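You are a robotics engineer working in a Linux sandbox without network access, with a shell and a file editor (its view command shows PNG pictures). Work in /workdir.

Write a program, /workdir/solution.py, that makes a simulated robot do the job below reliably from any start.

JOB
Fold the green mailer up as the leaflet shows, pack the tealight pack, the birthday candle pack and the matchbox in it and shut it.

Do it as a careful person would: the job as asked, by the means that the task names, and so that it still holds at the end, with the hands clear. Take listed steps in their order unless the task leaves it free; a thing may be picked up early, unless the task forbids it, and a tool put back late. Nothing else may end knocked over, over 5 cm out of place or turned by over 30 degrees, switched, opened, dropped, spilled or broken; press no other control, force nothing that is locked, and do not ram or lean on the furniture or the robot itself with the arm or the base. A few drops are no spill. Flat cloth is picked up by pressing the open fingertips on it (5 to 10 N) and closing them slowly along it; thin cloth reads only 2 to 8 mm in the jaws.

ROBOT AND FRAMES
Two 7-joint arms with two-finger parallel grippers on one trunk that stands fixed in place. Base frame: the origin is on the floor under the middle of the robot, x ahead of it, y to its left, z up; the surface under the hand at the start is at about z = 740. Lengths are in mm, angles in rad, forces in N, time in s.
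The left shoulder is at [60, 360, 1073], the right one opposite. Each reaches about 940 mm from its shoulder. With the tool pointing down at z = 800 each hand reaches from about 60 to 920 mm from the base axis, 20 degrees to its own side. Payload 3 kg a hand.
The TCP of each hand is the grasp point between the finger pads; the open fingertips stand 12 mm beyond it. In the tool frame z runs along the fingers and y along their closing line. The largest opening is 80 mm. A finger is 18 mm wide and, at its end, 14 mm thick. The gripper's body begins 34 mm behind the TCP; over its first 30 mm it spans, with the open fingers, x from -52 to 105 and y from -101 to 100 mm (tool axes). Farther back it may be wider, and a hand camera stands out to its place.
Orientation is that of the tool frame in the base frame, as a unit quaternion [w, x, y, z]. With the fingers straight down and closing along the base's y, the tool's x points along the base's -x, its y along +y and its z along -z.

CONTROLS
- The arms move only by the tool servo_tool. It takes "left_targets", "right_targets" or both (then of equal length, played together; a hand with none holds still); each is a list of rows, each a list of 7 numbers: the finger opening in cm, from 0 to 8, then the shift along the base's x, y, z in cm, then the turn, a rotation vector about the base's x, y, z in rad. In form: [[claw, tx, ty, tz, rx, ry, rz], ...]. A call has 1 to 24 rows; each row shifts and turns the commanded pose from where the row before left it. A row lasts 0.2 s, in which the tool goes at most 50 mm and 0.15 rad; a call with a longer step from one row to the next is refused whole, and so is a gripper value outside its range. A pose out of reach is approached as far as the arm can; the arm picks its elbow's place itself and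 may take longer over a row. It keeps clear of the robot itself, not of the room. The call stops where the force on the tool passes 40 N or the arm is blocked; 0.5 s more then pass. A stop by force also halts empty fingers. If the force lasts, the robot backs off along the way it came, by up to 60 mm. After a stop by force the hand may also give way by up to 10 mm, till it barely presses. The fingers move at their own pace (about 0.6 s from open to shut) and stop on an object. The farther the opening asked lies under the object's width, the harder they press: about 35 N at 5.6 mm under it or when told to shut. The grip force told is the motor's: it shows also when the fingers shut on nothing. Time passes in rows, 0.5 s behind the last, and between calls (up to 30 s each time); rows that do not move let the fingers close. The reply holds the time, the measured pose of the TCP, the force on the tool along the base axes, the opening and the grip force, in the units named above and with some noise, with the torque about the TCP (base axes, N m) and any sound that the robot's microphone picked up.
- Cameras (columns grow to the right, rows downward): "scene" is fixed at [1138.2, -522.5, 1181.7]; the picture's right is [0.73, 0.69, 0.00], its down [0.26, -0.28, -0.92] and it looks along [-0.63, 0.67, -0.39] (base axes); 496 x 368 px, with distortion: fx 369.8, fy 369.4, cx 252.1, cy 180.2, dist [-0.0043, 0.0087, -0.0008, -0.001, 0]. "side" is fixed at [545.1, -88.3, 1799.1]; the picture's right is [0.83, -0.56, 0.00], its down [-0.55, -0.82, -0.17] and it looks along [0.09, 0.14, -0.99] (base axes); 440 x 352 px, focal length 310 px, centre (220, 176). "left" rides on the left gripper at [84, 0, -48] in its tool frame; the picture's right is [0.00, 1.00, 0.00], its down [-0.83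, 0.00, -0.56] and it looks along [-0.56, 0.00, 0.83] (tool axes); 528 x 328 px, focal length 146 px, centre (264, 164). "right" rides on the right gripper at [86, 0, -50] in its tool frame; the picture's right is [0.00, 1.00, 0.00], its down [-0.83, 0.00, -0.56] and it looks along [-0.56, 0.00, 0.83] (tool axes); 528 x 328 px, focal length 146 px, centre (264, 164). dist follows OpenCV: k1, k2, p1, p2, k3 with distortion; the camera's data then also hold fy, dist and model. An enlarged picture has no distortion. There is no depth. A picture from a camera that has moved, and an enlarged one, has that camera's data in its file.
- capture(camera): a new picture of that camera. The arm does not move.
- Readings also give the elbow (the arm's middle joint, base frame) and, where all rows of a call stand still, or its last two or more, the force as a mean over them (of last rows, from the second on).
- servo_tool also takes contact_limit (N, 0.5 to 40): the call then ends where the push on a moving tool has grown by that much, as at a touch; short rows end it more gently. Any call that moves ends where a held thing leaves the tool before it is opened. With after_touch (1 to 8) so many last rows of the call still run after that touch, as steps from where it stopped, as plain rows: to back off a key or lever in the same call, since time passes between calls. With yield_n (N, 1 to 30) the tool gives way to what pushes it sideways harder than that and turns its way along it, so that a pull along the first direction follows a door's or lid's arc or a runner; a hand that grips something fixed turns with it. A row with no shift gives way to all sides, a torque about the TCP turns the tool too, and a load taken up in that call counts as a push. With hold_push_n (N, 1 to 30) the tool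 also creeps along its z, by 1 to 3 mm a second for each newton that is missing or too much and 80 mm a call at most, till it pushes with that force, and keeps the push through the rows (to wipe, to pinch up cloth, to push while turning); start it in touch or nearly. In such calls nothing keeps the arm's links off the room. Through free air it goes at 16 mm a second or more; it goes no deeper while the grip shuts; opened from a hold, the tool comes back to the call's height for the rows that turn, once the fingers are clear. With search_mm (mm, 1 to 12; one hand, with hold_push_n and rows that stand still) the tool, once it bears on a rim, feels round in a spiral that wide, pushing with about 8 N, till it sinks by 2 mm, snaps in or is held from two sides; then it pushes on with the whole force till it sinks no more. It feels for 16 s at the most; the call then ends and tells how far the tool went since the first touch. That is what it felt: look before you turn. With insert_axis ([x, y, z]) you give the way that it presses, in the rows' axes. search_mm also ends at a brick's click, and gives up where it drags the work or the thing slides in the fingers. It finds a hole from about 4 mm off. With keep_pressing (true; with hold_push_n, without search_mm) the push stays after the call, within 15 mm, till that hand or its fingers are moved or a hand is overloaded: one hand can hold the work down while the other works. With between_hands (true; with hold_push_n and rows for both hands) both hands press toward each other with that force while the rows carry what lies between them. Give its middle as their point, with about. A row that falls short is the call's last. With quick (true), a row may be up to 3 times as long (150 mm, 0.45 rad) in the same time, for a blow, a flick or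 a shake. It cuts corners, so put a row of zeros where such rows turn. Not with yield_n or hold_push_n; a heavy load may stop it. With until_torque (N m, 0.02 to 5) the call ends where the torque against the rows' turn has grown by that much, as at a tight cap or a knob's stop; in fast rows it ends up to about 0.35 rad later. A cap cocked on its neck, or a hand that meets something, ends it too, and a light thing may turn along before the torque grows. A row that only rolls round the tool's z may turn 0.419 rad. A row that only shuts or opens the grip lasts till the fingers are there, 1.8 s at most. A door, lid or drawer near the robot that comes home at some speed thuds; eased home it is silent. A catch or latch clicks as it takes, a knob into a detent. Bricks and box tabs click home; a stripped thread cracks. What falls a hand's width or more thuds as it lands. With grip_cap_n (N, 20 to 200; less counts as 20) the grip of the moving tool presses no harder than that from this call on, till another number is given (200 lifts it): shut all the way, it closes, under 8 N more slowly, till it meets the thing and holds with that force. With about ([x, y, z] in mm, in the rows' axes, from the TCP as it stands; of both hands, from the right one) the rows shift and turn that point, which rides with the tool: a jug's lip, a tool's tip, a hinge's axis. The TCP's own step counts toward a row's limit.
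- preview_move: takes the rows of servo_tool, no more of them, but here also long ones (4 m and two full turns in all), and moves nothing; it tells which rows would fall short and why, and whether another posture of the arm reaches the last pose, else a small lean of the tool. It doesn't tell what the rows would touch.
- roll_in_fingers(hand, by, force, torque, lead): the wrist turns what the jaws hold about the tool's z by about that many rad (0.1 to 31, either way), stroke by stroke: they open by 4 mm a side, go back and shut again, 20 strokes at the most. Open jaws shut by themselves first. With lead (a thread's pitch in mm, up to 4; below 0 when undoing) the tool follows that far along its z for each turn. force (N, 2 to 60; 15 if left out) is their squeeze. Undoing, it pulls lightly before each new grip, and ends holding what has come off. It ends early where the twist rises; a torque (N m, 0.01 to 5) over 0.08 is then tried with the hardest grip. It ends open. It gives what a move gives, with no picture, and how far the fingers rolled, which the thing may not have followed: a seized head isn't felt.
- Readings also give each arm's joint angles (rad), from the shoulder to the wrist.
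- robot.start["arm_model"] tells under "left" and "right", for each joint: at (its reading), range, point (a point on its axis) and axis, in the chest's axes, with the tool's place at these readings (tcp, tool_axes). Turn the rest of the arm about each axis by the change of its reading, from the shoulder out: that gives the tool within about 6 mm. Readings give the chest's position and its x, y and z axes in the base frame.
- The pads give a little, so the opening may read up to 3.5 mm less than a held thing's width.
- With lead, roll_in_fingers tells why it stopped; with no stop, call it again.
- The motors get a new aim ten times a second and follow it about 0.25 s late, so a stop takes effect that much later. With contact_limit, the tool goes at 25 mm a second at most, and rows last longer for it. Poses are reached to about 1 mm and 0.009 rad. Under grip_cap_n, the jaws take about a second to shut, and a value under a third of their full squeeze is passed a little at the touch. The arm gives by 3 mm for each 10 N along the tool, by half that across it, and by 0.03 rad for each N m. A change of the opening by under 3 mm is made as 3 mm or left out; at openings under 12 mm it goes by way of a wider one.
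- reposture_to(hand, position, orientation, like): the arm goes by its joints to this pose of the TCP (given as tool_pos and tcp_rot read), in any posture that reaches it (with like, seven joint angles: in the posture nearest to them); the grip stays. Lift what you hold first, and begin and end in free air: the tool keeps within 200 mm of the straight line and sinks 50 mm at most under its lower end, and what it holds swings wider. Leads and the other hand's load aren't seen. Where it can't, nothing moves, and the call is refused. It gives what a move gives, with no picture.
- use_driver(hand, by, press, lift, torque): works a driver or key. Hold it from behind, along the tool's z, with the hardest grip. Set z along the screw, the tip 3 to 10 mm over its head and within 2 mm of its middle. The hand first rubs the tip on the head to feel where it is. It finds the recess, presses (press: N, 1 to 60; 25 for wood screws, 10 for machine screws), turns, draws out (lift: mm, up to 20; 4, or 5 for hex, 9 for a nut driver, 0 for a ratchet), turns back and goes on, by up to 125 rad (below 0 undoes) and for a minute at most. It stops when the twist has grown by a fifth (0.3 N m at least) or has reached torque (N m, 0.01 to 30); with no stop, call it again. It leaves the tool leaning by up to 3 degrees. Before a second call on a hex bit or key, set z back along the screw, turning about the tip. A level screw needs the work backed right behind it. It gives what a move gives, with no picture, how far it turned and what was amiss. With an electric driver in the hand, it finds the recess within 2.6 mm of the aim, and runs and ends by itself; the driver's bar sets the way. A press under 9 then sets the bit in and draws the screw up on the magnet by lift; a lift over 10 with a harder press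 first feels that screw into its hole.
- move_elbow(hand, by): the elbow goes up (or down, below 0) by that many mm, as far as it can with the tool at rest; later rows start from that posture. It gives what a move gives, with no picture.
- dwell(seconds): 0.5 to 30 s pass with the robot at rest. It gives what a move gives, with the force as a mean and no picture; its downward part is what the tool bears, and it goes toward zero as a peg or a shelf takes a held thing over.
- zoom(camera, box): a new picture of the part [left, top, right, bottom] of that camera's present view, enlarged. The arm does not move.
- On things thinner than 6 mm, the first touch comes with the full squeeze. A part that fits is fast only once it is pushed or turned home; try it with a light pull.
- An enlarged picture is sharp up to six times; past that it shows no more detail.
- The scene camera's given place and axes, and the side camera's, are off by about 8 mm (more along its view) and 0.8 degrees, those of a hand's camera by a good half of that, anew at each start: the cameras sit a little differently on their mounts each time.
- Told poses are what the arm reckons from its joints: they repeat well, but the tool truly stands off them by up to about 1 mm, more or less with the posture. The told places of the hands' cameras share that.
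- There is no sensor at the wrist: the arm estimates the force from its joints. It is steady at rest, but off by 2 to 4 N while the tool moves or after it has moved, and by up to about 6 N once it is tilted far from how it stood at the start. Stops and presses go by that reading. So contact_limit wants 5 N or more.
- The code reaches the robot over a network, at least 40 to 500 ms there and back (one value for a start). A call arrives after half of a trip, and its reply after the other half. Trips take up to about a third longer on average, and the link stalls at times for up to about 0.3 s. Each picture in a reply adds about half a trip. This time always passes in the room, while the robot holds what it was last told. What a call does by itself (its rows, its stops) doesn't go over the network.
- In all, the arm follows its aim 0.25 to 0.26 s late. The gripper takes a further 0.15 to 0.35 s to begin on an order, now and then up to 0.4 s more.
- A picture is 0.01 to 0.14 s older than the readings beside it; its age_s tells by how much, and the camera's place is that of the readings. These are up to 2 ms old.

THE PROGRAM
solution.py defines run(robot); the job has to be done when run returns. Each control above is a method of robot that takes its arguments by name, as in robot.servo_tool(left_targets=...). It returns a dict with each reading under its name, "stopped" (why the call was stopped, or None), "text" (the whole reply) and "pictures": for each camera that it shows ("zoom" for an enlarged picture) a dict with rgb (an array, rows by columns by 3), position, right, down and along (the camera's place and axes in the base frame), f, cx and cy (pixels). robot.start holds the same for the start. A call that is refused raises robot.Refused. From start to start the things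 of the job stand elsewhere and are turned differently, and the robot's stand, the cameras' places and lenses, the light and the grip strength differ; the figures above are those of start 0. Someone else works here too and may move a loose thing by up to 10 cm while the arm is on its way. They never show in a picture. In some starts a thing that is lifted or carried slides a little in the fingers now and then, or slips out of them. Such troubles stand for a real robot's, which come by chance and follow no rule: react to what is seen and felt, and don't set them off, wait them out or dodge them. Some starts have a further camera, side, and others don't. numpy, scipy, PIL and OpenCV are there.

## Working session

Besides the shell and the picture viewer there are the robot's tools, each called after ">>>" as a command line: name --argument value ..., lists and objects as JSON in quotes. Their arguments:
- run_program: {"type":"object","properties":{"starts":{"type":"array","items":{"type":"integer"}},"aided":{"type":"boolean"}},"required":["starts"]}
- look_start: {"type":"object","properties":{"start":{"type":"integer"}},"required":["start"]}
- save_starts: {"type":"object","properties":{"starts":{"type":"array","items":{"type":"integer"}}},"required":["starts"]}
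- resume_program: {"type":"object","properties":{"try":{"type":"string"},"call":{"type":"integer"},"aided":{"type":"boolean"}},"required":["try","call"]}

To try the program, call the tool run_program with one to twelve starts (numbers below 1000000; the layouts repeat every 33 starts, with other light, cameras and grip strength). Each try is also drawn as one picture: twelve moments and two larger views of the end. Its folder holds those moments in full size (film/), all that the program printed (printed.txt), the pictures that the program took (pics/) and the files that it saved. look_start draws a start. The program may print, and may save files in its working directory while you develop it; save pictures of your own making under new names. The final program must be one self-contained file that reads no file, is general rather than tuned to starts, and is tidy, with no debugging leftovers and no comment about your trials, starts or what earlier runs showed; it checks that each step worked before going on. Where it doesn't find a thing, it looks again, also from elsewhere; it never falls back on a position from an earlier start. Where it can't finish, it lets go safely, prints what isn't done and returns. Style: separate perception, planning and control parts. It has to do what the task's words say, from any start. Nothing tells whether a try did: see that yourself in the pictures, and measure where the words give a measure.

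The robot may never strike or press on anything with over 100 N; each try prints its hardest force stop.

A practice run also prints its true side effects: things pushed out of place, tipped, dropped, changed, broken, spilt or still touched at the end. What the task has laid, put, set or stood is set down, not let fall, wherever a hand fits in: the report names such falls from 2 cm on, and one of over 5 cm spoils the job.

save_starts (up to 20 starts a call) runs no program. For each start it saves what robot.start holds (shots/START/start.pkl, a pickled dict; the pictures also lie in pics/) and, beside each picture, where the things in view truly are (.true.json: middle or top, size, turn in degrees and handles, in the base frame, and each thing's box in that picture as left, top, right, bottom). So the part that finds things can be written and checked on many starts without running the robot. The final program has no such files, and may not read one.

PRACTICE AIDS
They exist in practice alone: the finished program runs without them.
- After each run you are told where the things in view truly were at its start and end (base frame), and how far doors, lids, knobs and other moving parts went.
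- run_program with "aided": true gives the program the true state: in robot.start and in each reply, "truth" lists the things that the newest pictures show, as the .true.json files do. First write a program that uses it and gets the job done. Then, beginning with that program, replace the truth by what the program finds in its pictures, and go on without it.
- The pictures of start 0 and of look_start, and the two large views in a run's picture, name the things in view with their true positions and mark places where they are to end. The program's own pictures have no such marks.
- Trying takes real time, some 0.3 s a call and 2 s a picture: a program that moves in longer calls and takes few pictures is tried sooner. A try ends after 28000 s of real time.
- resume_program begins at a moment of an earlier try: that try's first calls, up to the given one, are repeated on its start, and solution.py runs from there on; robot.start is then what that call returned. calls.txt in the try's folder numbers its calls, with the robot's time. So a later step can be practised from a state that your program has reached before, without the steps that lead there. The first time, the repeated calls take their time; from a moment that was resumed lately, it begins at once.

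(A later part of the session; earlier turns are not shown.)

```bash
cd /workdir; cat src/d_moves.py
```

```text
# ------------------------------------------ planning: the moves of each step
# A step is a script for a working hand and a holding hand, written in the
# mailer frame for the side of positive x and mirrored for the other.

Move = namedtuple("Move", "work hold step rest touch dwell note", defaults=((), (), 45.0, 0, None, 0.0, None))
ARM_STIFFNESS = 3.0
WALLS_UP = [{"front": 85, "back": 82, "lid": -12}]


class Script:
    def __init__(self, moves, states, penalty=0.0):
        self.moves, self.states, self.penalty = moves, states, penalty

    def mirrored(self):
        moves = [m._replace(work=[p.mirrored() for p in m.work], hold=[p.mirrored() for p in m.hold]) for m in self.moves]
        return Script(moves, [{other_side(k): v for k, v in folds.items()} for folds in self.states], self.penalty)

    def on(self, side):
        return self if side == "+" else self.mirrored()

    def card_points(self):
        return np.vstack([mailer_points(folds)[::3] for folds in self.states])

    def sketch(self):
        """Both hands' poses in step with each other, from cruising height down and up again."""
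        paths = {role: [getattr(self.moves[0], role)[0]] for role in ("work", "hold") if getattr(self.moves[0], role)}
        for move in self.moves:
            for i in range(max(len(move.work), len(move.hold))):
                for role, path in paths.items():
                    poses = getattr(move, role)
                    path.append(poses[min(i, len(poses) - 1)] if poses else path[-1])
        return {role: [cruising(path[0])] + path[1:] + [cruising(path[-1])] for role, path in paths.items()}


def spaced(first, last, step):
    return np.linspace(first, last, math.ceil(abs(last - first) / step) + 1)


def downward(camera):
    """Fingers down, with the camera's side of the hand at this heading."""
    return turn("z", camera) @ np.diag([1.0, -1.0, -1.0])


def leaning(R, towards, degrees):
    return turn(heading(towards + 90), degrees) @ R


def placed(point, R, w, local=(0, 0, TIP)):
    """The pose that puts a point of the tool at a place."""
    return Pose(np.asarray(point, float) - R @ np.asarray(local, float), R, w)


def on_panel(folds, name, x, y, z=CARD / 2):
    return apply(panel_frames(folds)[name], (x, y, z))


def outer_face(point, push, camera, slope, w=0.0, overlap=0.0):
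    """A finger's outer face at a point, facing the heading push and leaning back by slope."""
    R = leaning(downward(push + 90 * camera), push + 180, slope)
    return placed(point, R, w, (0, camera * (w / 2 + FINGER), TIP - overlap))


def poking(point, push, R):
    """The shut fingertips behind a point of a panel that they push along its normal push."""
    local = R.T @ push
    return placed(point - push * (9 * abs(local[0]) + FINGER * abs(local[1])), R, 0.0)


class Press:
    """Both open fingertips pressing card on the table; the wrist leans to the heading towards."""

    def __init__(self, x, y, towards, lean=38.0, newtons=14.0, w=80.0):
        R = leaning(downward(towards + 180), towards, lean)
        self.touching = placed((x, y, CARD - 0.8), R, w, (-9 if lean > 0 else 9, 0, TIP))
        self.over = self.touching.moved(UP * 25)
        self.newtons = newtons

    def down(self):
        return [Move(hold=[self.touching.moved(UP * 5)], step=12),
                Move(hold=[self.touching.moved(-UP * self.newtons / ARM_STIFFNESS)], step=1.5)]

    def up(self):
        return [Move(hold=[self.over])]


class FrontGrip:
    """Jaws round the top of the front wall, which they hold upright and press on the table."""

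    def __init__(self, front, x, lean, camera, newtons=9.0):
        self.grip = lambda angle, w: pinching({"front": angle}, "front", x, -116, 270 - lean, camera, w)
        self.front, self.newtons = front, newtons
        self.over = self.grip(front, 40).moved(UP * 35)

    def down(self):
        return [Move(hold=[self.grip(self.front, 40)], step=12), Move(hold=[self.grip(self.front, 0)], rest=4),
                Move(hold=[self.grip(90, 0), self.grip(90, 0).moved(-UP * self.newtons / ARM_STIFFNESS)], step=3)]

    def up(self):
        return [Move(hold=[self.grip(90, 0)]), Move(hold=[self.grip(90, 40)], rest=3),
                Move(hold=[self.grip(90, 40).moved(UP * 35)], step=15)]


class Flap:
    """A finger's outer face working a flap that lies on the table and points to the heading out."""

    def __init__(self, x, y, out, length, camera, w=80.0):
        self.hinge, self.out, self.length, self.camera, self.w = np.array([x, y, 0.0]), out, length, camera, w

    def finger(self, angle, radius, slope, feed=0.0, overlap=0.0):
        c, s = cos_sin(angle)
        point = self.hinge + heading(self.out) * (radius * c + CARD / 2 * s - feed) + UP * (CARD / 2 * (1 - c) + radius * s)
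        return outer_face(point, self.out + 180, self.camera, slope, self.w, overlap)

    def at(self, angle, slid=5.0):
        """The finger pushing the flap, once that is off the table."""
        if angle >= 90:
            return self.finger(angle, self.length - 11, 0, slid)
        return self.finger(angle, self.length, ramp(angle, (10, 0), (42, 6), (60, 10), (90, 0)), slid,
                           ramp(angle, (10, 6), (20, 11)))

    def lift(self, top, slid=5.0):
        """The finger bears on the cut edge and takes it up by friction, then pushes on to the angle top."""
        apart = self.finger(0, self.length + 7, -1)
        arc = [self.finger(a, self.length - ramp(a, (0, 4), (42, 3)), ramp(a, (0, -1), (6, 0), (42, 6)),
                           ramp(a, (0, 0), (6, 3), (42, 7))) for a in range(0, 43, 2)]
        onward = [self.finger(a, self.length, ramp(a, (42, 6), (60, 10), (90, 0)), ramp(a, (42, 9), (75, slid)),
                              ramp(a, (42, 2), (85, 11))) if a < 90 else self.at(a, slid)
                  for a in spaced(50, top, 10)]
        return [Move(work=[apart.moved(UP * 6)], step=12),
                Move(work=[apart, self.finger(0, self.length + 1, -1), self.finger(0, self.length - 2, -1)], step=3.5),
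                Move(work=arc[:5], step=1.0, rest=3), Move(work=arc[5:], step=3.5, note="caught"),
                Move(work=onward, step=10)]

    def over(self):
        return self.finger(0, self.length + 7, -1).moved(UP * 25)


def pinching(folds, name, x, y, elevation, camera, w):
    """Jaws round a side panel at a point of the flat blank; the wrist lies outward, turned towards the lid."""
    to_wrist, side = heading(elevation), heading(elevation + 90 * camera)
    R = np.c_[side, np.cross(-to_wrist, side), -to_wrist]
    return Pose(np.array([x, y, CARD / 2]), R, w).under(panel_frames(folds)[name])


class WingGrip:
    """Jaws round the lid's wing of negative x, by which they hold the back wall upright."""

    def __init__(self, folds, wing, elevation, camera):
        def grip(back, lid, angle, w, sink=0.0):
            angles = {"back": back, "lid": lid, "wing+": angle}
            return pinching(angles, "wing+", 115, 200, elevation, camera, w).mirrored().moved(-UP * sink)

        self.grip, self.found = grip, (folds["back"], folds["lid"], folds["wing" + wing])
        self.over = grip(*self.found, 50).backed(45)

    def down(self):
        return [Move(hold=[self.grip(*self.found, 50)], step=12), Move(hold=[self.grip(*self.found, 0)], rest=4),
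                Move(hold=[self.grip(*self.found, 0, 2), self.grip(92, -18, 25, 0, 2)], step=5, note="held")]

    def up(self):
        return [Move(hold=[self.grip(87, -12, 30, 0)], step=8), Move(hold=[self.grip(87, -12, 30, 50)], rest=3),
                Move(hold=[self.grip(87, -12, 30, 50).backed(45)], step=15)]


def flap_holder(x=-195.0):
    """Holds the blank by the flat side flap of negative x, clear of the walls and the lid."""
    return Press(x, 0, 180, 30, 16)


def base_holder(x):
    """Holds the box by its base, close behind the front wall."""
    return Press(x, -25, 90, -10, 16)


def held(hold, first, moves, entry=None):
    """The moves of the working hand, from the pose first on, while the other hand holds the card down."""
    approach = [entry, first] if entry else [first]
    return [Move(work=approach, hold=[hold.over]), *hold.down(), *moves, *hold.up()]


def fold_front():
    """Lifts the front wall and bends it far over, so that it springs back to upright."""
    scripts = []
    for y, lean in ((125, 30), (150, 15)):
        for side, camera in itertools.product("+-", (1, -1)):
            wall = Flap(28, -59, 270, 64.4, camera)
            moves = wall.lift(147)
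            moves[-1] = moves[-1]._replace(dwell=7.0, note="pushed")
            moves.append(Move(work=[wall.at(a) for a in (130, 110, 90, 65)] + [wall.at(65).moved((0, -12, 15))], step=14))
            scripts.append(Script(held(Press(28, y, 90, lean), wall.over(), moves), [{"front": 90}]).on(side))
    return scripts


def stand_wing(side):
    """Lifts a wing of the lid off the table, to serve as a handle for the back wall."""
    scripts = []
    for hold in (Press(-50, 185, 225, 38), Press(-60, 200, 180, 38), Press(-50, 170, 270, 38)):
        for camera in (1, -1):
            wing = Flap(77, 202, 0, 53.8, camera)
            moves = wing.lift(125)
            moves[-1] = moves[-1]._replace(note="pushed")
            moves.append(Move(work=[wing.at(90), wing.at(50), wing.at(50).moved((12, 0, 10))], step=12))
            scripts.append(Script(held(hold, wing.over(), moves), [{"front": 85, "wing+": 90}]).on(side))
    return scripts


def fold_back(side):
    """Swings the back wall far over by the lid's wing; the lid is bent back, so that it stays out of the way."""
    def grip(back, lid, wing, w=0.0):
        return pinching({"back": back, "lid": lid, "wing+": wing}, "wing+", 115, 200, elevation, camera, w)

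    def swung(back):
        lid = ramp(back, (0, 0), (30, -5), (105, -26), (155, -42))
        return grip(back, lid, ramp(back, (0, 74), (40, 60), (100, 30)))

    scripts = []
    hold = base_holder(-32)
    for elevation, camera in ((30, -1), (15, -1), (15, 1)):
        moves = [Move(work=[grip(0, 0, 72, 50).backed(45)], hold=[hold.over]), *hold.down(),
                 Move(work=[grip(0, 0, 72, 50)], step=12), Move(work=[swung(0)], rest=5, note="gripped"),
                 Move(work=[swung(back) for back in spaced(0, 116, 8)], step=12, note="upright"),
                 Move(work=[swung(118)], rest=1),
                 Move(hold=[hold.over, hold.over.moved((0, 0, 50)), hold.over.moved((-40, -70, 110))], step=25, note="left"),
                 Move(work=[swung(back) for back in spaced(122, 152, 6)], step=8, dwell=7.0, note="pushed"),
                 Move(work=[grip(back, ramp(back, (90, -15), (155, -42)), 30) for back in spaced(145, 90, 10)], step=12),
                 Move(work=[grip(90, -15, 30, 50)], rest=4), Move(work=[grip(90, -15, 30, 50).backed(50)], step=15)]
        scripts.append(Script(moves, [{"front": 85}]).on(side))
    return scripts


EAR_POKES = {  # by the ear's angle: the heading of the wrist and its lean
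    "front": ((0, -30, 35), (90, -30, 35), (125, -28, 28)),
    "back": ((0, -5, 41), (20, -5, 40), (40, -5, 35), (60, -15, 25), (80, -38, 15), (100, -48, 15), (125, -68, 15)),
}


def fold_ear(wall, side, folds):
    """Turns an ear of an upright wall in, and far enough for it to stay in. The fingertips keep to one
    spot on the ear, for any sliding would tip the wall."""
    name, sign = wall + "_ear+", 1 if wall == "back" else -1

    def poke(ear):
        towards, lean = (np.interp(ear, *np.array(EAR_POKES[wall]).T[[0, k]]) for k in (1, 2))
        T = panel_frames({wall: ramp(ear, (10, folds[wall]), (70, 87)), name: ear})[name]
        return poking(apply(T, (132.5, sign * 91, 0)), T[:3, 2], leaning(downward(towards), towards, lean))

    behind = poke(0).moved((2, 14 * sign, 0))
    moves = [Move(work=[behind], step=20), Move(work=[poke(ear) for ear in spaced(0, 126, 9)], step=9, dwell=6.0, note="pushed"),
             Move(work=[poke(ear) for ear in (110, 90, 70, 58)] + [poke(58).backed(40)], step=14)]
    return [Script(held(flap_holder(x), behind.moved((35, 0, 35)), moves), WALLS_UP).on(side) for x in (-170, -205)]


def raise_side(side, folds):
    """Stands the tip of a side flap up as a handle, and carries the outer wall up by it."""
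    def grip(outer, w=0.0):
        inner = ramp(outer, (0, 56), (20, 46), (88, 15))
        return pinching({"outer+": outer, "top+": 8, "inner+": inner}, "inner+", 211, 0, 0, -1, w)

    flap = Flap(160, 0, 0, 62, 1)
    moves = flap.lift(95) + [
        Move(work=[flap.at(70), flap.at(40).moved((10, 0, 0)), flap.at(40).moved((10, 0, 35))], step=12),
        Move(work=[grip(0, 70).backed(45)]), Move(work=[grip(0, 70)], step=12), Move(work=[grip(0)], rest=4),
        Move(work=[grip(outer) for outer in spaced(0, 88, 8)], step=10, dwell=4.0, note="carried"),
        Move(work=[grip(outer) for outer in (75, 65, 55)], step=12), Move(work=[grip(55, 50)], rest=3),
        Move(work=[grip(55, 50).backed(45)], step=15)]
    return [Script(held(FrontGrip(folds["front"], -60, 40, camera), flap.over(), moves), WALLS_UP).on(side)
            for camera in (-1, 1)]


def roll_side(side, folds, by_wing):
    """Rolls a raised side flap over the ears: one finger bends the inner wall over and down, the
    other backs the outer wall, and the jaws then press the tabs home."""
    def astride(z, slope, w, x=90.3):
        return placed((x, 0, z), leaning(downward(270), 0, slope), w, (0, -w / 2, TIP))

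    moves = [
        Move(work=[astride(38, 35, 60, 120)], step=10, note="pushing"),
        Move(work=[astride(37, 35, 60)], step=6, note="backed"),
        Move(work=[astride(35, 28, 56), astride(32, 20, 52), astride(30, 10, 47), astride(29, 0, 42)], step=4, note="over"),
        Move(work=[astride(29, 0, w) for w in range(38, 13, -4)], rest=2, note="closing"),
        Move(work=[astride(29, 0, 10).opened(0)], rest=4, note="shut"),
        Move(work=[astride(24, 0, 10).opened(0)], step=1.5, rest=2, note="pressed"),
        Move(work=[astride(29, 0, 10).opened(30)], rest=3), Move(work=[astride(75, 0, 10).opened(30)], step=12)]
    if by_wing:
        holds = [WingGrip(folds, other_side(side), elevation, camera) for elevation, camera in ((30, -1), (15, -1), (15, 1))]
    else:
        holds = [FrontGrip(folds["front"], -60, 40, camera) for camera in (-1, 1)]
    return [Script(held(hold, astride(38, 35, 60, 250), moves), WALLS_UP).on(side) for hold in holds]
```

```bash
cd /workdir; cat src/e_planner.py src/f_control.py src/g_job.py dev/aid.py dev/x5.py
```

```text
# --------------------------------------------------------- planning: the arms

CRUISE = 300.0
JOINT_STRIDE = np.array([0.9, 0.9, 1.2, 0.9, 1.6, 1.4, 2.8])
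Plan = namedtuple("Plan", "script hands postures score")


def lowest_point(pose):
    return (apply(rigid(pose.R, pose.p), HAND_BALLS[:, :3])[:, 2] - HAND_BALLS[:, 3]).min()


def cruising(pose):
    """The pose lifted, in the mailer frame, over all that stands on the table."""
    return pose.moved(UP * max(0.0, CRUISE - lowest_point(pose)))


class Planner:
    """Chooses among the variants of a step, and finds the hands, postures and routes for it."""

    def __init__(self, start):
        self.arms = {hand: Arm(start, hand) for hand in HANDS}
        self.obstacles = np.zeros((0, 3))
        self.parks = {hand: self.park_postures(hand) for hand in HANDS}

    def park_postures(self, hand):
        arm = self.arms[hand]
        outward = -arm.sign * arm.axis[0][2]
        return [np.array([outward * swing, lean, 0, elbow, 0, math.pi - elbow - lean, -0.8])
                for swing, lean, elbow in ((0.35, -0.6, 2.2), (0.0, -0.9, 2.2), (0.9, -0.4, 2.0))]

    def tracks(self, hand, path, card):
        """The joint paths on which this arm can follow the poses, best first, with their scores."""
        arm = self.arms[hand]
        q = arm.postures(path[len(path) // 2])
        for pose in path[len(path) // 2::-1]:
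            if len(q):
                q, reached = arm.solve(q, pose, 4)
                q = q[reached]
        history = np.zeros((len(q), 0, 7))
        for pose in path:
            if len(q):
                q, reached = arm.solve(q, pose, 4)
                keep = reached & (arm.freedom(q) > 0.06)
                q, history = q[keep], np.concatenate([history, q[:, None]], 1)[keep]
        if not len(q):
            return None
        balls = arm.balls(history[:, ::2].reshape(-1, 7)).reshape(len(q), -1, len(arm.link), 3)
        links = (arm.link >= 2) & (arm.link < 6)
        room = np.minimum((balls[:, :, links, 2] - arm.radius[links]).min((1, 2)) - TABLE_Z - 20,
                          arm.own_gap(balls).min(1) + 15)
        room = np.minimum(room, gap(balls[:, :, links], arm.radius[links], card, np.zeros(len(card))).min(1) + 10)
        if len(self.obstacles):
            moving = arm.link >= 2
            room = np.minimum(room, gap(balls[:, :, moving], arm.radius[moving], self.obstacles,
                                        np.zeros(len(self.obstacles))).min(1))
        speed = np.abs(np.diff(history, axis=1)).max((1, 2))
        score = np.minimum.reduce([arm.freedom(history).min(1) / 0.3, room / 30, (0.9 - speed) / 0.5])
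        order = np.argsort(-score)[:12]
        return history[order], balls[order], score[order]

    def assess(self, script, frame, hands, now):
        """The best plan for a script with this hand for each role, or None."""
        paths = subdivide({role: [pose.under(frame) for pose in path] for role, path in script.sketch().items()}, 60, 0.25)
        card = apply(frame, script.card_points())
        found = {}
        for role, path in paths.items():
            found[role] = self.tracks(hands[role], [script.sketch()[role][0].under(frame)] + path, card)
            if found[role] is None:
                return None
        roles = list(found)
        score = found[roles[0]][2]
        effort = [np.abs(found[role][0][:, 0] - now[hands[role]]).max(1) + np.abs(found[role][0][:, 0, 2]) for role in roles]
        if len(roles) == 2:
            a, b = (found[role] for role in roles)
            arm_a, arm_b = (self.arms[hands[role]] for role in roles)
            apart = np.array([self.arms_gap(arm_a, one, arm_b, b[1]).min(1) for one in a[1]])
            score = np.minimum(np.minimum(score[:, None], b[2]), apart / 30)
            effort = [effort[0][:, None] + effort[1]]
        merit = np.minimum(score, 1.0) + 0.05 * np.minimum(score, 2.0) - 0.015 * effort[0]
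        best = np.unravel_index(np.argmax(merit), merit.shape)
        postures = {hands[role]: found[role][0][i] for role, i in zip(roles, best)}
        return Plan(script, hands, postures, float(merit[best]) - script.penalty)

    @staticmethod
    def arms_gap(arm_a, balls_a, arm_b, balls_b):
        """Least distance of the arms; the scripts themselves keep the two grippers apart."""
        links_a, links_b = arm_a.link < 6, arm_b.link < 6
        return np.minimum(gap(balls_a[..., links_a, :], arm_a.radius[links_a], balls_b, arm_b.radius),
                          gap(balls_a, arm_a.radius, balls_b[..., links_b, :], arm_b.radius[links_b]))

    def choose(self, scripts, frame, now, enough=0.9):
        """The best plan among the scripts and both ways of sharing the roles."""
        best = None
        for script in scripts:
            for order in (HANDS, HANDS[::-1]):
                plan = self.assess(script, frame, dict(zip(("work", "hold"), order)), now)
                if plan and (best is None or plan.score > best.score):
                    best = plan
            if best and best.score > enough:
                break
        return best if best and best.score + best.script.penalty > 0.0 else None

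    def hop(self, hand, origin, target, other_q):
        """Postures that lead from one to another over all that is on the table and past the other arm, or None."""
        arm, other = self.arms[hand], self.arms[HANDS[hand == "left"]]
        moving = arm.link >= 3

        def heights(balls):
            return (balls[:, moving, 2] - arm.radius[moving]).min(1) - TABLE_Z

        if np.abs(target - origin).max() < 0.02:
            return []
        fewest = math.ceil((np.abs(target - origin) / JOINT_STRIDE).max()) + 1
        for count in (fewest, fewest + 1, fewest + 4):
            stops = np.linspace(origin, target, count)
            for _ in range(4):
                stops[1:-1, 3] -= np.maximum(CRUISE + 20 - heights(arm.balls(stops))[1:-1], 0) / 450
            balls = arm.balls(np.vstack([np.linspace(a, b, 8) for a, b in zip(stops, stops[1:])]))
            checks = ((heights(balls), CRUISE - 25), (arm.own_gap(balls), 0),
                      (gap(balls, arm.radius, other.balls(other_q), other.radius), 30))
            free = [values.min() > min(wanted, values[0] - 3, values[-1] - 3) for values, wanted in checks]
            if free[0]:
                return list(stops[1:]) if all(free) and arm.freedom(stops[1:]).min() > 0.02 else None
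        return None

    def route(self, now, goal):
        """Joint moves, one arm at a time, from the postures now to the goal's."""
        stops = {hand: [now[hand], goal[hand]] + self.parks[hand] for hand in HANDS}
        ways = {(0, 0): []}
        queue = [(0, 0)]
        for state in queue:
            if (1, 1) in ways:
                return ways[1, 1]
            for k, hand in enumerate(HANDS):
                other_q = stops[HANDS[1 - k]][state[1 - k]]
                for i, q in enumerate(stops[hand]):
                    after = (i, state[1]) if k == 0 else (state[0], i)
                    if after in ways or not self.apart(hand, q, other_q, after == (1, 1)):
                        continue
                    hop = self.hop(hand, stops[hand][state[k]], q, other_q)
                    if hop is not None:
                        ways[after] = ways[state] + [(hand, q) for q in hop]
                        queue.append(after)
        raise Failure("no free way for the arms")

    def apart(self, hand, q, other_q, planned):
        arm, other = self.arms[hand], self.arms[HANDS[hand == "left"]]
        return planned or gap(arm.balls(q), arm.radius, other.balls(other_q), other.radius)[0] > 30

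    def clear_of(self, hand, plan, now):
        """A resting posture for the arm that has no part in a plan."""
        arm, busy = self.arms[hand], HANDS[hand == "left"]
        balls = self.arms[busy].balls(plan.postures[busy])
        choices = [now[hand]] + self.parks[hand]
        gaps = [gap(balls, self.arms[busy].radius, arm.balls(q), arm.radius).min() for q in choices]
        return choices[int(np.argmax(np.minimum(gaps, 80)))]


# ------------------------------------------------------------------ control

ROWS_PER_CALL = 24
ROW_TURN = 0.14


class Control:
    """Turns paths of poses into the robot's calls and keeps track of the hands' aims."""

    def __init__(self, robot):
        self.robot = robot
        self.readings = robot.start
        self.aim = {hand: self.measured(hand) for hand in HANDS}

    def measured(self, hand):
        w, x, y, z = self.readings[hand + "_tcp_rot"]
        return Pose(np.array(self.readings[hand + "_tool_pos"], float),
                    Rotation.from_quat([x, y, z, w]).as_matrix(), float(self.readings[hand + "_width"]))

    def joints(self):
        return {hand: np.array(self.readings[hand + "_joint angles"], float) for hand in HANDS}

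    def force(self, hand):
        return np.array(self.readings[hand + "_ft_force"], float)

    def call(self, name, **arguments):
        try:
            reply = getattr(self.robot, name)(**arguments)
        except self.robot.Refused as refusal:
            raise Failure(f"{name} was refused: {refusal}") from refusal
        if "left_tool_pos" in reply:
            self.readings = reply
        return reply

    def resync(self, hands):
        for hand in hands:
            self.aim[hand] = self.measured(hand).opened(self.aim[hand].w)

    def follow(self, paths, step=45.0, rest=0, carrying=False, **options):
        """Plays paths of poses. Returns True where it ended early, at a touch that was asked for."""
        steps = subdivide({hand: [self.aim[hand]] + list(path) for hand, path in paths.items()}, step, ROW_TURN)
        steps = {hand: path + path[-1:] * rest for hand, path in steps.items()}
        interruptions = 0
        while any(steps.values()):
            rows = {hand + "_targets": self.rows(hand, path[:ROWS_PER_CALL]) for hand, path in steps.items()}
            stopped = self.call("servo_tool", **rows, **options)["stopped"]
            if not stopped:
                steps = {hand: path[ROWS_PER_CALL:] for hand, path in steps.items()}
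                continue
            if "as much as was asked" in stopped:
                self.resync(paths)
                return True
            aims = dict(self.aim)
            self.resync(HANDS)
            interruptions += 1
            if carrying or "left the tool" not in stopped or interruptions > 4:
                raise Failure("a move was stopped: " + stopped)
            # Card that springs from between the fingers is no loss: both hands take up their aims again.
            row = re.search(r"row (\d+)", stopped)
            done = int(row.group(1)) - 1 if row else 0
            remaining = {hand: steps[hand][done:] if hand in steps else [aims[hand]] for hand in HANDS}
            steps = subdivide({hand: [self.aim[hand]] + path for hand, path in remaining.items()}, step, ROW_TURN)
        for hand in paths:
            if self.measured(hand).steps_to(self.aim[hand], 16, 0.1) > 1:
                self.resync([hand])
                raise Failure(f"the {hand} hand fell short of its aim")
        return False

    def rows(self, hand, poses):
        rows = []
        for pose in poses:
            vector = Rotation.from_matrix(pose.R @ self.aim[hand].R.T).as_rotvec()
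            rows.append([float(v) for v in (pose.w / 10, *(pose.p - self.aim[hand].p) / 10, *vector)])
            self.aim[hand] = pose
        return rows

    def dwell(self, seconds):
        self.call("dwell", seconds=seconds)

    def go_by_joints(self, hand, pose, q):
        x, y, z, w = Rotation.from_matrix(pose.R).as_quat()
        reply = self.call("reposture_to", hand=hand, position=pose.p.tolist(),
                          orientation=[float(v) for v in (w, x, y, z)], like=q.tolist())
        self.resync([hand])
        if reply["stopped"]:
            raise Failure("a change of posture was stopped: " + reply["stopped"])

    def picture(self, camera, box=None):
        if box is None:
            return self.call("capture", camera=camera)["pictures"][camera]
        return self.call("zoom", camera=camera, box=[int(v) for v in box])["pictures"]["zoom"]


# ------------------------------------------------------------------ the job

class Job:
    def __init__(self, robot):
        self.control = Control(robot)
        self.planner = Planner(robot.start)
        self.frame = np.eye(4)

    def travel(self, goal):
        for hand, q in self.planner.route(self.control.joints(), goal):
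            self.control.go_by_joints(hand, self.planner.arms[hand].pose(q), q)

    def perform(self, scripts):
        now = self.control.joints()
        plan = self.planner.choose(scripts, self.frame, now)
        if plan is None:
            raise Failure("the arms cannot reach")
        goal = {hand: plan.postures[hand][0] if hand in plan.postures else self.planner.clear_of(hand, plan, now)
                for hand in HANDS}
        self.travel(goal)
        self.play(plan)

    def play(self, plan):
        sketch = plan.script.sketch()

        def follow(paths, **options):
            paths = {plan.hands[role]: [pose.under(self.frame) for pose in path] for role, path in paths.items() if path}
            return self.control.follow(paths, **options)

        follow({role: path[:1] for role, path in sketch.items()}, rest=2)
        for move in plan.script.moves:
            options = {"contact_limit": move.touch} if move.touch else {}
            follow({"work": move.work, "hold": move.hold}, step=move.step, rest=move.rest, **options)
            if move.dwell:
                self.control.dwell(move.dwell)
            self.after(plan, move)
        follow({role: path[-1:] for role, path in sketch.items()})

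    def after(self, plan, move):
        pass


# ---- dev only
np.set_printoptions(precision=1,suppress=True,linewidth=200)
TN={'back wall':'back','front wall':'front','left back ear':'back_ear-','right back ear':'back_ear+','left front ear':'front_ear-','right front ear':'front_ear+','left outer wall':'outer-','right outer wall':'outer+','left wall top':'top-','right wall top':'top+','left inner wall':'inner-','right inner wall':'inner+','lid':'lid','left lid wing':'wing-','right lid wing':'wing+','tuck flap':'tuck'}
PIV={'back':(0,59),'front':(0,-59),'outer+':(88.3,0),'outer-':(-88.3,0)}
def proj0(pic,P):
    d=np.array(P,float)-np.array(pic['position']);z=d@np.array(pic['along'])
    return np.array([pic['cx']+pic['f']*(d@np.array(pic['right']))/z,pic['cy']+pic['f']*(d@np.array(pic['down']))/z])
class Aid(Job):
    def __init__(s,robot):
        super().__init__(robot);s.T={};s.cams={};s.tfolds={};s.take(robot.start);s.calls=0;s.handview=False
        c=s.control.call
        def call(name,**a):
            r=c(name,**a);s.calls+=1;s.take(r)
            if r.get('stopped') and 'as much as' not in r['stopped']: print('STOP',r['stopped'][:100])
            for line in r['text'].split('\n'):
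                if 'sound' in line.lower() or 'click' in line or 'thud' in line: print('   ',line[:150])
            return r
        s.control.call=call
        ch=s.planner.choose
        def choose(scripts,frame,now,**k):
            import time;t=time.time();p=ch(scripts,frame,now,**k)
            print('plan',None if p is None else (scripts.index(p.script),p.hands,round(p.score,2)),'%.1fs'%(time.time()-t));return p
        s.planner.choose=choose
    def take(s,r):
        s.now={t['name'].replace('green mailer ',''):t for t in r.get('truth',[]) or []};s.T.update(s.now)
        for k,t in s.now.items():
            if k in TN: s.tfolds[TN[k]]=t['now']
    def true_frame(s):
        T={}
        for cam in('scene','side'):
            try: s.control.picture(cam);T.update(s.now)
            except Failure: pass
        m=T['green mailer'];A=[(0,0)];B=[m['centre'][:2]];w=[1]
        for k,t in T.items():
            if TN.get(k) in PIV: A.append(PIV[TN[k]]);B.append(t['pivot'][:2])
        A,B=np.array(A,float),np.array(B,float)
        f=lambda v:np.r_[(apply(on_table(*v),at_height(A,0))[:,:2]-B).ravel(),v[2]-m['yaw']]
        v=optimize.least_squares(f,[*m['centre'][:2],m['yaw']]).x
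        return on_table(*v)
    def locate(s):
        s.frame=s.true_frame()
    def peek(s,tag='',at=(0,30,60),half=230,cam='scene',hand=None):
        if cam not in s.cams: s.cams[cam]=s.control.picture(cam)
        pic=s.cams[cam];P=apply(s.frame,at);u=proj0(pic,P);k=half*pic['f']/((P-pic['position'])@pic['along']);H,W=pic['rgb'].shape[:2]
        if hand: s.control.picture(hand,[100,30,428,274])
        else: s.control.picture(cam,[max(0,u[0]-k),max(0,u[1]-k*.74),min(W,u[0]+k),min(H,u[1]+k*.74)])
        seen=dict(s.now)
        try: s.control.picture('side');seen.update(s.now)
        except Failure: pass
        s.now=seen
        if 'lid' in seen and 'back wall' not in seen and 'green mailer' in s.T:
            m=s.T['green mailer'];P=apply(np.linalg.inv(on_table(*m['centre'][:2],m['yaw'])),seen['lid']['pivot'])
            s.tfolds['back']=math.degrees(math.atan2(P[2]-1.5,P[1]-59));s.T['back wall']=seen['back wall']={'now':s.tfolds['back']}
        m=s.T['green mailer'];inv=np.linalg.inv(s.frame)
        ab=lambda n:n.replace('front_ear','fe').replace('back_ear','be')
        print('#%d'%s.calls,tag,'|',' '.join('%s=%.0f%s'%(ab(TN[k]),t['now'],'' if k in s.now else '?') for k,t in s.T.items() if k in TN and abs(t['now'])>.5),'| box',apply(inv,m['centre']),'%.0f'%wrap(m['yaw']-yaw_of(s.frame)),m['tilt'],'|',*['%s%s'%(h[0],inv[:3,:3]@s.control.force(h)) for h in HANDS],'w',*[s.control.readings[h+'_width'] for h in HANDS])
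    def after(s,plan,move):
        if move.note: s.peek(move.note,hand=plan.hands['work'] if s.handview else None)
def run(robot):
    j=Aid(robot)
    try: main(j)
    except Failure as e: print('FAILURE',e);j.peek('failed')
def main(j):
    j.locate();c=j.control;P=c.aim['right'].opened(14);c.aim['left']=c.aim['left'].opened(0);X=j.frame[:3,0];Y=j.frame[:3,1]
    def show(t):
        c.picture('right');print(t,apply(np.linalg.inv(j.frame),c.measured('right').p),{k:j.tfolds.get(k) for k in('outer+','top+','inner+','front','back')},j.frame[:3,:3].T@c.force('right'),c.readings['right_width'],apply(np.linalg.inv(j.frame),j.T['green mailer']['centre']))
    for w,x,y,d in((22,4,0,0),(22,4,-17,0),(22,4,-17,7),(22,4,-17,10),(22,2,-17,10),(22,0,-17,10),(18,-2,-17,10),(18,-2,-17,13),(18,-2,-17,16),(13,0,-17,16),(0,2,-17,16),(24,2,-17,16)):
        c.follow({'right':[P.moved(-UP*d+X*x+Y*y).opened(w)]},step=1.5,rest=3);show((w,x,y,d))
    c.follow({'right':[P.moved(UP*60).opened(24)]},step=10);j.peek('up')
```

```bash
cd /workdir; ls runs | tail -15; ls start0/pics; ls runs/003_start0/pics | head -40; cat dev/off.py; cat shots/8/pics/*scene.true.json | head -80
```

```text
038_start8
039_start8
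040_start8
041_start8
042_start8
043_start8
044_start8
045_start8
046_start8
047_start8
048_start8
049_start8
050_start8
051_start8
052_start8
000_left.json
000_left.png
000_right.json
000_right.png
000_scene.json
000_scene.png
000_side.json
000_side.png
000_left.json
000_left.png
000_right.json
000_right.png
000_scene.json
000_scene.png
000_side.json
000_side.png
002_left.json
002_left.png
003_zoom.json
003_zoom.png
004_zoom.json
004_zoom.png
005_zoom.json
005_zoom.png
006_zoom.json
006_zoom.png
009_left.json
009_left.png
010_zoom.json
010_zoom.png
012_scene.json
012_scene.png
013_zoom.json
013_zoom.png
014_zoom.json
014_zoom.png
016_zoom.json
016_zoom.png
017_zoom.json
017_zoom.png
# offline tools
import glob,pickle,json,time
for _f in sorted(glob.glob('/workdir/src/[a-g]_*.py')): exec(compile(open(_f).read(),_f,'exec'))
np.set_printoptions(precision=1,suppress=True,linewidth=200)
rot=turn
_g=open('/workdir/dev/geo.py').read();exec(_g[:_g.index('# panel:')]);exec(_g[_g.index('def draw'):])
def start(s): return pickle.load(open(f'/workdir/shots/{s}/start.pkl','rb'))
def things(s):
    T={}
    for c in('scene','side'): T.update({t['name']:t for t in json.load(open(f'/workdir/shots/{s}/pics/000_{c}.true.json'))['things']})
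    return T
def tframe(s):
    m=things(s)['green mailer'];return on_table(*m['centre'][:2],m['yaw'])
def HB(P):
    B=hand_boxes(max(P.w,0));S=np.diag([1.,-1,1])
    for k in('nose','plug'): c,A,h=B[k];B[k+'2']=(S@c,S@A@S,h)
    return place(B,P.R,P.p)
FINE={n:at_height(np.vstack([along_outline(p.outline,3),within_outline(p.outline,5)]),1.5) for n,p in PANELS.items()}
def cardgap(P,folds,skip=()):
    A=HB(P);best={}
    for n,T in panel_frames(folds).items():
        pts=apply(T,FINE[n])
        for k,b in A.items():
            if k in skip: continue
            d=sd(b,pts).min()-1.5
            if d<best.get(n,(1e9,))[0]: best[n]=(round(float(d),1),k)
    return sorted([(v[0],n,v[1]) for n,v in best.items()])[:3]
def check(script):
    S=script.sketch();low=min(lowest(HB(P)) for path in S.values() for P in path)
    hh=min(clear(HB(a),HB(b)) for a,b in list(zip(S['work'],S['hold']))[::2]) if 'hold' in S else None
    print('lowest',low,'hands',hh)
def survey(make,starts=range(20)):
    out=[];t=time.time()
    for s in starts:
        st=start(s);pl=Planner(st);now={h:np.array(st[h+'_joint angles']) for h in HANDS};sc=make()
        p=pl.choose(sc,tframe(s),now)
        out.append('%d:%s'%(s,'-' if p is None else '%d%s%.1f'%(sc.index(p.script),p.hands['work'][0],p.score)))
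    print(' '.join(out),'%.1fs each'%((time.time()-t)/len(out)))
def explain(pl,p,frame):
    card=apply(frame,p.script.card_points());B={}
    for h,H in p.postures.items():
        a=pl.arms[h];b=a.balls(H);B[h]=b;L=(a.link>=2)&(a.link<6)
        print(h,'q0',H[0].round(1).tolist(),'free %.2f'%a.freedom(H).min(),'table %.0f'%((b[:,L,2]-a.radius[L]).min()-740),'own %.0f'%a.own_gap(b).min(),'card %.0f'%gap(b[:,L],a.radius[L],card,np.zeros(len(card))).min(),'speed %.2f'%np.abs(np.diff(H,axis=0)).max())
    if len(B)==2: print('apart %.0f'%pl.arms_gap(pl.arms['left'],B['left'],pl.arms['right'],B['right']).min(),'score %.2f'%p.score)
def show(make,s,frame=None):
    st=start(s);pl=Planner(st);now={h:np.array(st[h+'_joint angles']) for h in HANDS};frame=tframe(s) if frame is None else frame
    p=pl.choose(make,frame,now)
    if p: explain(pl,p,frame)
    else: print('none')
def why(script,frame,s=0):
    pl=Planner(start(s));sk=script.sketch()
    paths=subdivide({r:[p.under(frame) for p in path] for r,path in sk.items()},60,.25)
    for role,path in paths.items():
        path=[sk[role][0].under(frame)]+path
        for h in HANDS:
            a=pl.arms[h];o=''
            for P in path[::2]:
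                q=a.postures(P);o+='.' if not len(q) else str(int(np.clip(a.freedom(q).max()*10,0,9)))
            t=pl.tracks(h,path,apply(frame,script.card_points()))
            print(role,h[0],o,None if t is None else round(t[2][0],2))
def fmap(make,poses,s=0):
    st=start(s);pl=Planner(st);now={h:np.array(st[h+'_joint angles']) for h in HANDS};sc=make();out=[]
    for v in poses:
        p=pl.choose(sc,on_table(*v),now);out.append('  -  ' if p is None else '%d%s%.1f'%(sc.index(p.script),p.hands['work'][0],p.score))
    return ' '.join(out)
def why2(script,v,order,s=0):
    st=start(s);pl=Planner(st);now={h:np.array(st[h+'_joint angles']) for h in HANDS}
    p=pl.assess(script,on_table(*v),dict(zip(('work','hold'),order)),now)
    if p: explain(pl,p,on_table(*v))
    else: why(script,on_table(*v),s)
{"time_s": 0.0, "things": [{"name": "green mailer", "centre": [536.0, 137.0, 741.0], "size": [176.0, 118.0, 3.0], "yaw": -71.0, "tilt": 0, "foot_top_z": [740.0, 743.0], "box": [253, 216, 342, 265]}, {"name": "tealight pack", "centre": [744.0, -168.0, 749.0], "size": [82.0, 42.0, 19.0], "yaw": 167.0, "tilt": 0, "foot_top_z": [740.0, 759.0], "box": [299, 169, 330, 185]}, {"name": "green mailer inside", "top": [540.0, 139.0, 743.0], "size": [132.0, 91.0], "yaw": -71.0}, {"name": "birthday candle pack", "centre": [743.0, -15.0, 748.0], "size": [95.0, 40.0, 17.0], "yaw": 124.0, "tilt": 0, "foot_top_z": [740.0, 757.0], "box": [264, 181, 287, 201]}, {"name": "matchbox", "centre": [812.0, 34.0, 748.0], "size": [53.0, 36.0, 16.0], "yaw": 137.0, "tilt": 0, "foot_top_z": [740.0, 756.0], "box": [235, 183, 250, 196]}, {"name": "green mailer left back ear", "centre": [586.0, 272.0, 741.0], "handles": [[576.0, 290.0, 741.0]], "moves": "turns", "axis": [0.95, 0.32, 0.0], "pivot": [597.0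, 247.0, 741.0], "now": 0.0, "shut_open": [90.0, 0.0], "box": [215, 242, 251, 263]}, {"name": "green mailer left wall top", "centre": [486.0, 286.0, 741.0], "moves": "turns", "axis": [0.95, 0.32, 0.0], "pivot": [487.0, 282.0, 741.0], "now": 0.0, "shut_open": [90.0, 0.0], "box": [234, 266, 298, 285]}, {"name": "green mailer left outer wall", "centre": [498.0, 252.0, 741.0], "moves": "turns", "axis": [0.95, 0.32, 0.0], "pivot": [508.0, 221.0, 741.0], "now": -0.0, "shut_open": [90.0, 0.0], "box": [233, 250, 314, 284]}, {"name": "green mailer left inner wall", "centre": [475.0, 319.0, 741.0], "handles": [[467.0, 342.0, 741.0]], "moves": "turns", "axis": [0.95, 0.32, 0.0], "pivot": [485.0, 289.0, 741.0], "now": 0.0, "shut_open": [90.0, 0.0], "box": [215, 269, 296, 306]}, {"name": "green mailer left lid wing", "centre": [676.0, 292.0, 741.0], "handles": [[680.0, 318.0, 741.0]], "moves": "turns", "axis": [0.95, 0.32, 0.0], "pivot": [682.0, 268.0, 741.0], "now": 0.0, "shut_open": [90.0, 0.0], "box": [169, 230, 223, 248]}, {"name": "green mailer back wall", "centre": [623.0, 167.0, 741.0], "moves": "turns", "axis": [0.32, -0.95, 0.0], "pivot": [592.0, 156.0, 741.0], "now": -0.0, "shut_open": [90.0, 0.0], "box": [222, 211, 289, 250]}, {"name": "green mailer right inner wall", "centre": [598.0, -45.0, 741.0], "handles": [[606.0, -68.0, 741.0]], "moves": "turns", "axis": [-0.95, -0.32, 0.0], "pivot": [588.0, -14.0, 741.0], "now": 0.0, "shut_open": [90.0, 0.0], "box": [303, 197, 357, 215]}, {"name": "green mailer left front ear", "centre": [415.0, 214.0, 741.0], "handles": [[412.0, 234.0, 741.0]], "moves": "turns", "axis": [0.95, 0.32, 0.0], "pivot": [422.0, 188.0, 741.0], "now": -0.0, "shut_open": [90.0, 0.0], "box": [306, 264, 351, 287]}, {"name": "green mailer right wall top", "centre":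 [587.0, -11.0, 741.0], "moves": "turns", "axis": [-0.95, -0.32, 0.0], "pivot": [586.0, -8.0, 741.0], "now": 0.0, "shut_open": [90.0, 0.0], "box": [302, 206, 350, 215]}, {"name": "green mailer lid", "centre": [708.0, 196.0, 741.0], "moves": "turns", "axis": [0.32, -0.95, 0.0], "pivot": [654.0, 177.0, 741.0], "now": -0.0, "shut_open": [90.0, 0.0], "box": [175, 205, 259, 242]}, {"name": "green mailer right outer wall", "centre": [575.0, 23.0, 741.0], "moves": "turns", "axis": [-0.95, -0.32, 0.0], "pivot": [565.0, 54.0, 741.0], "now": -0.0, "shut_open": [90.0, 0.0], "box": [290, 206, 352, 226]}]}
```

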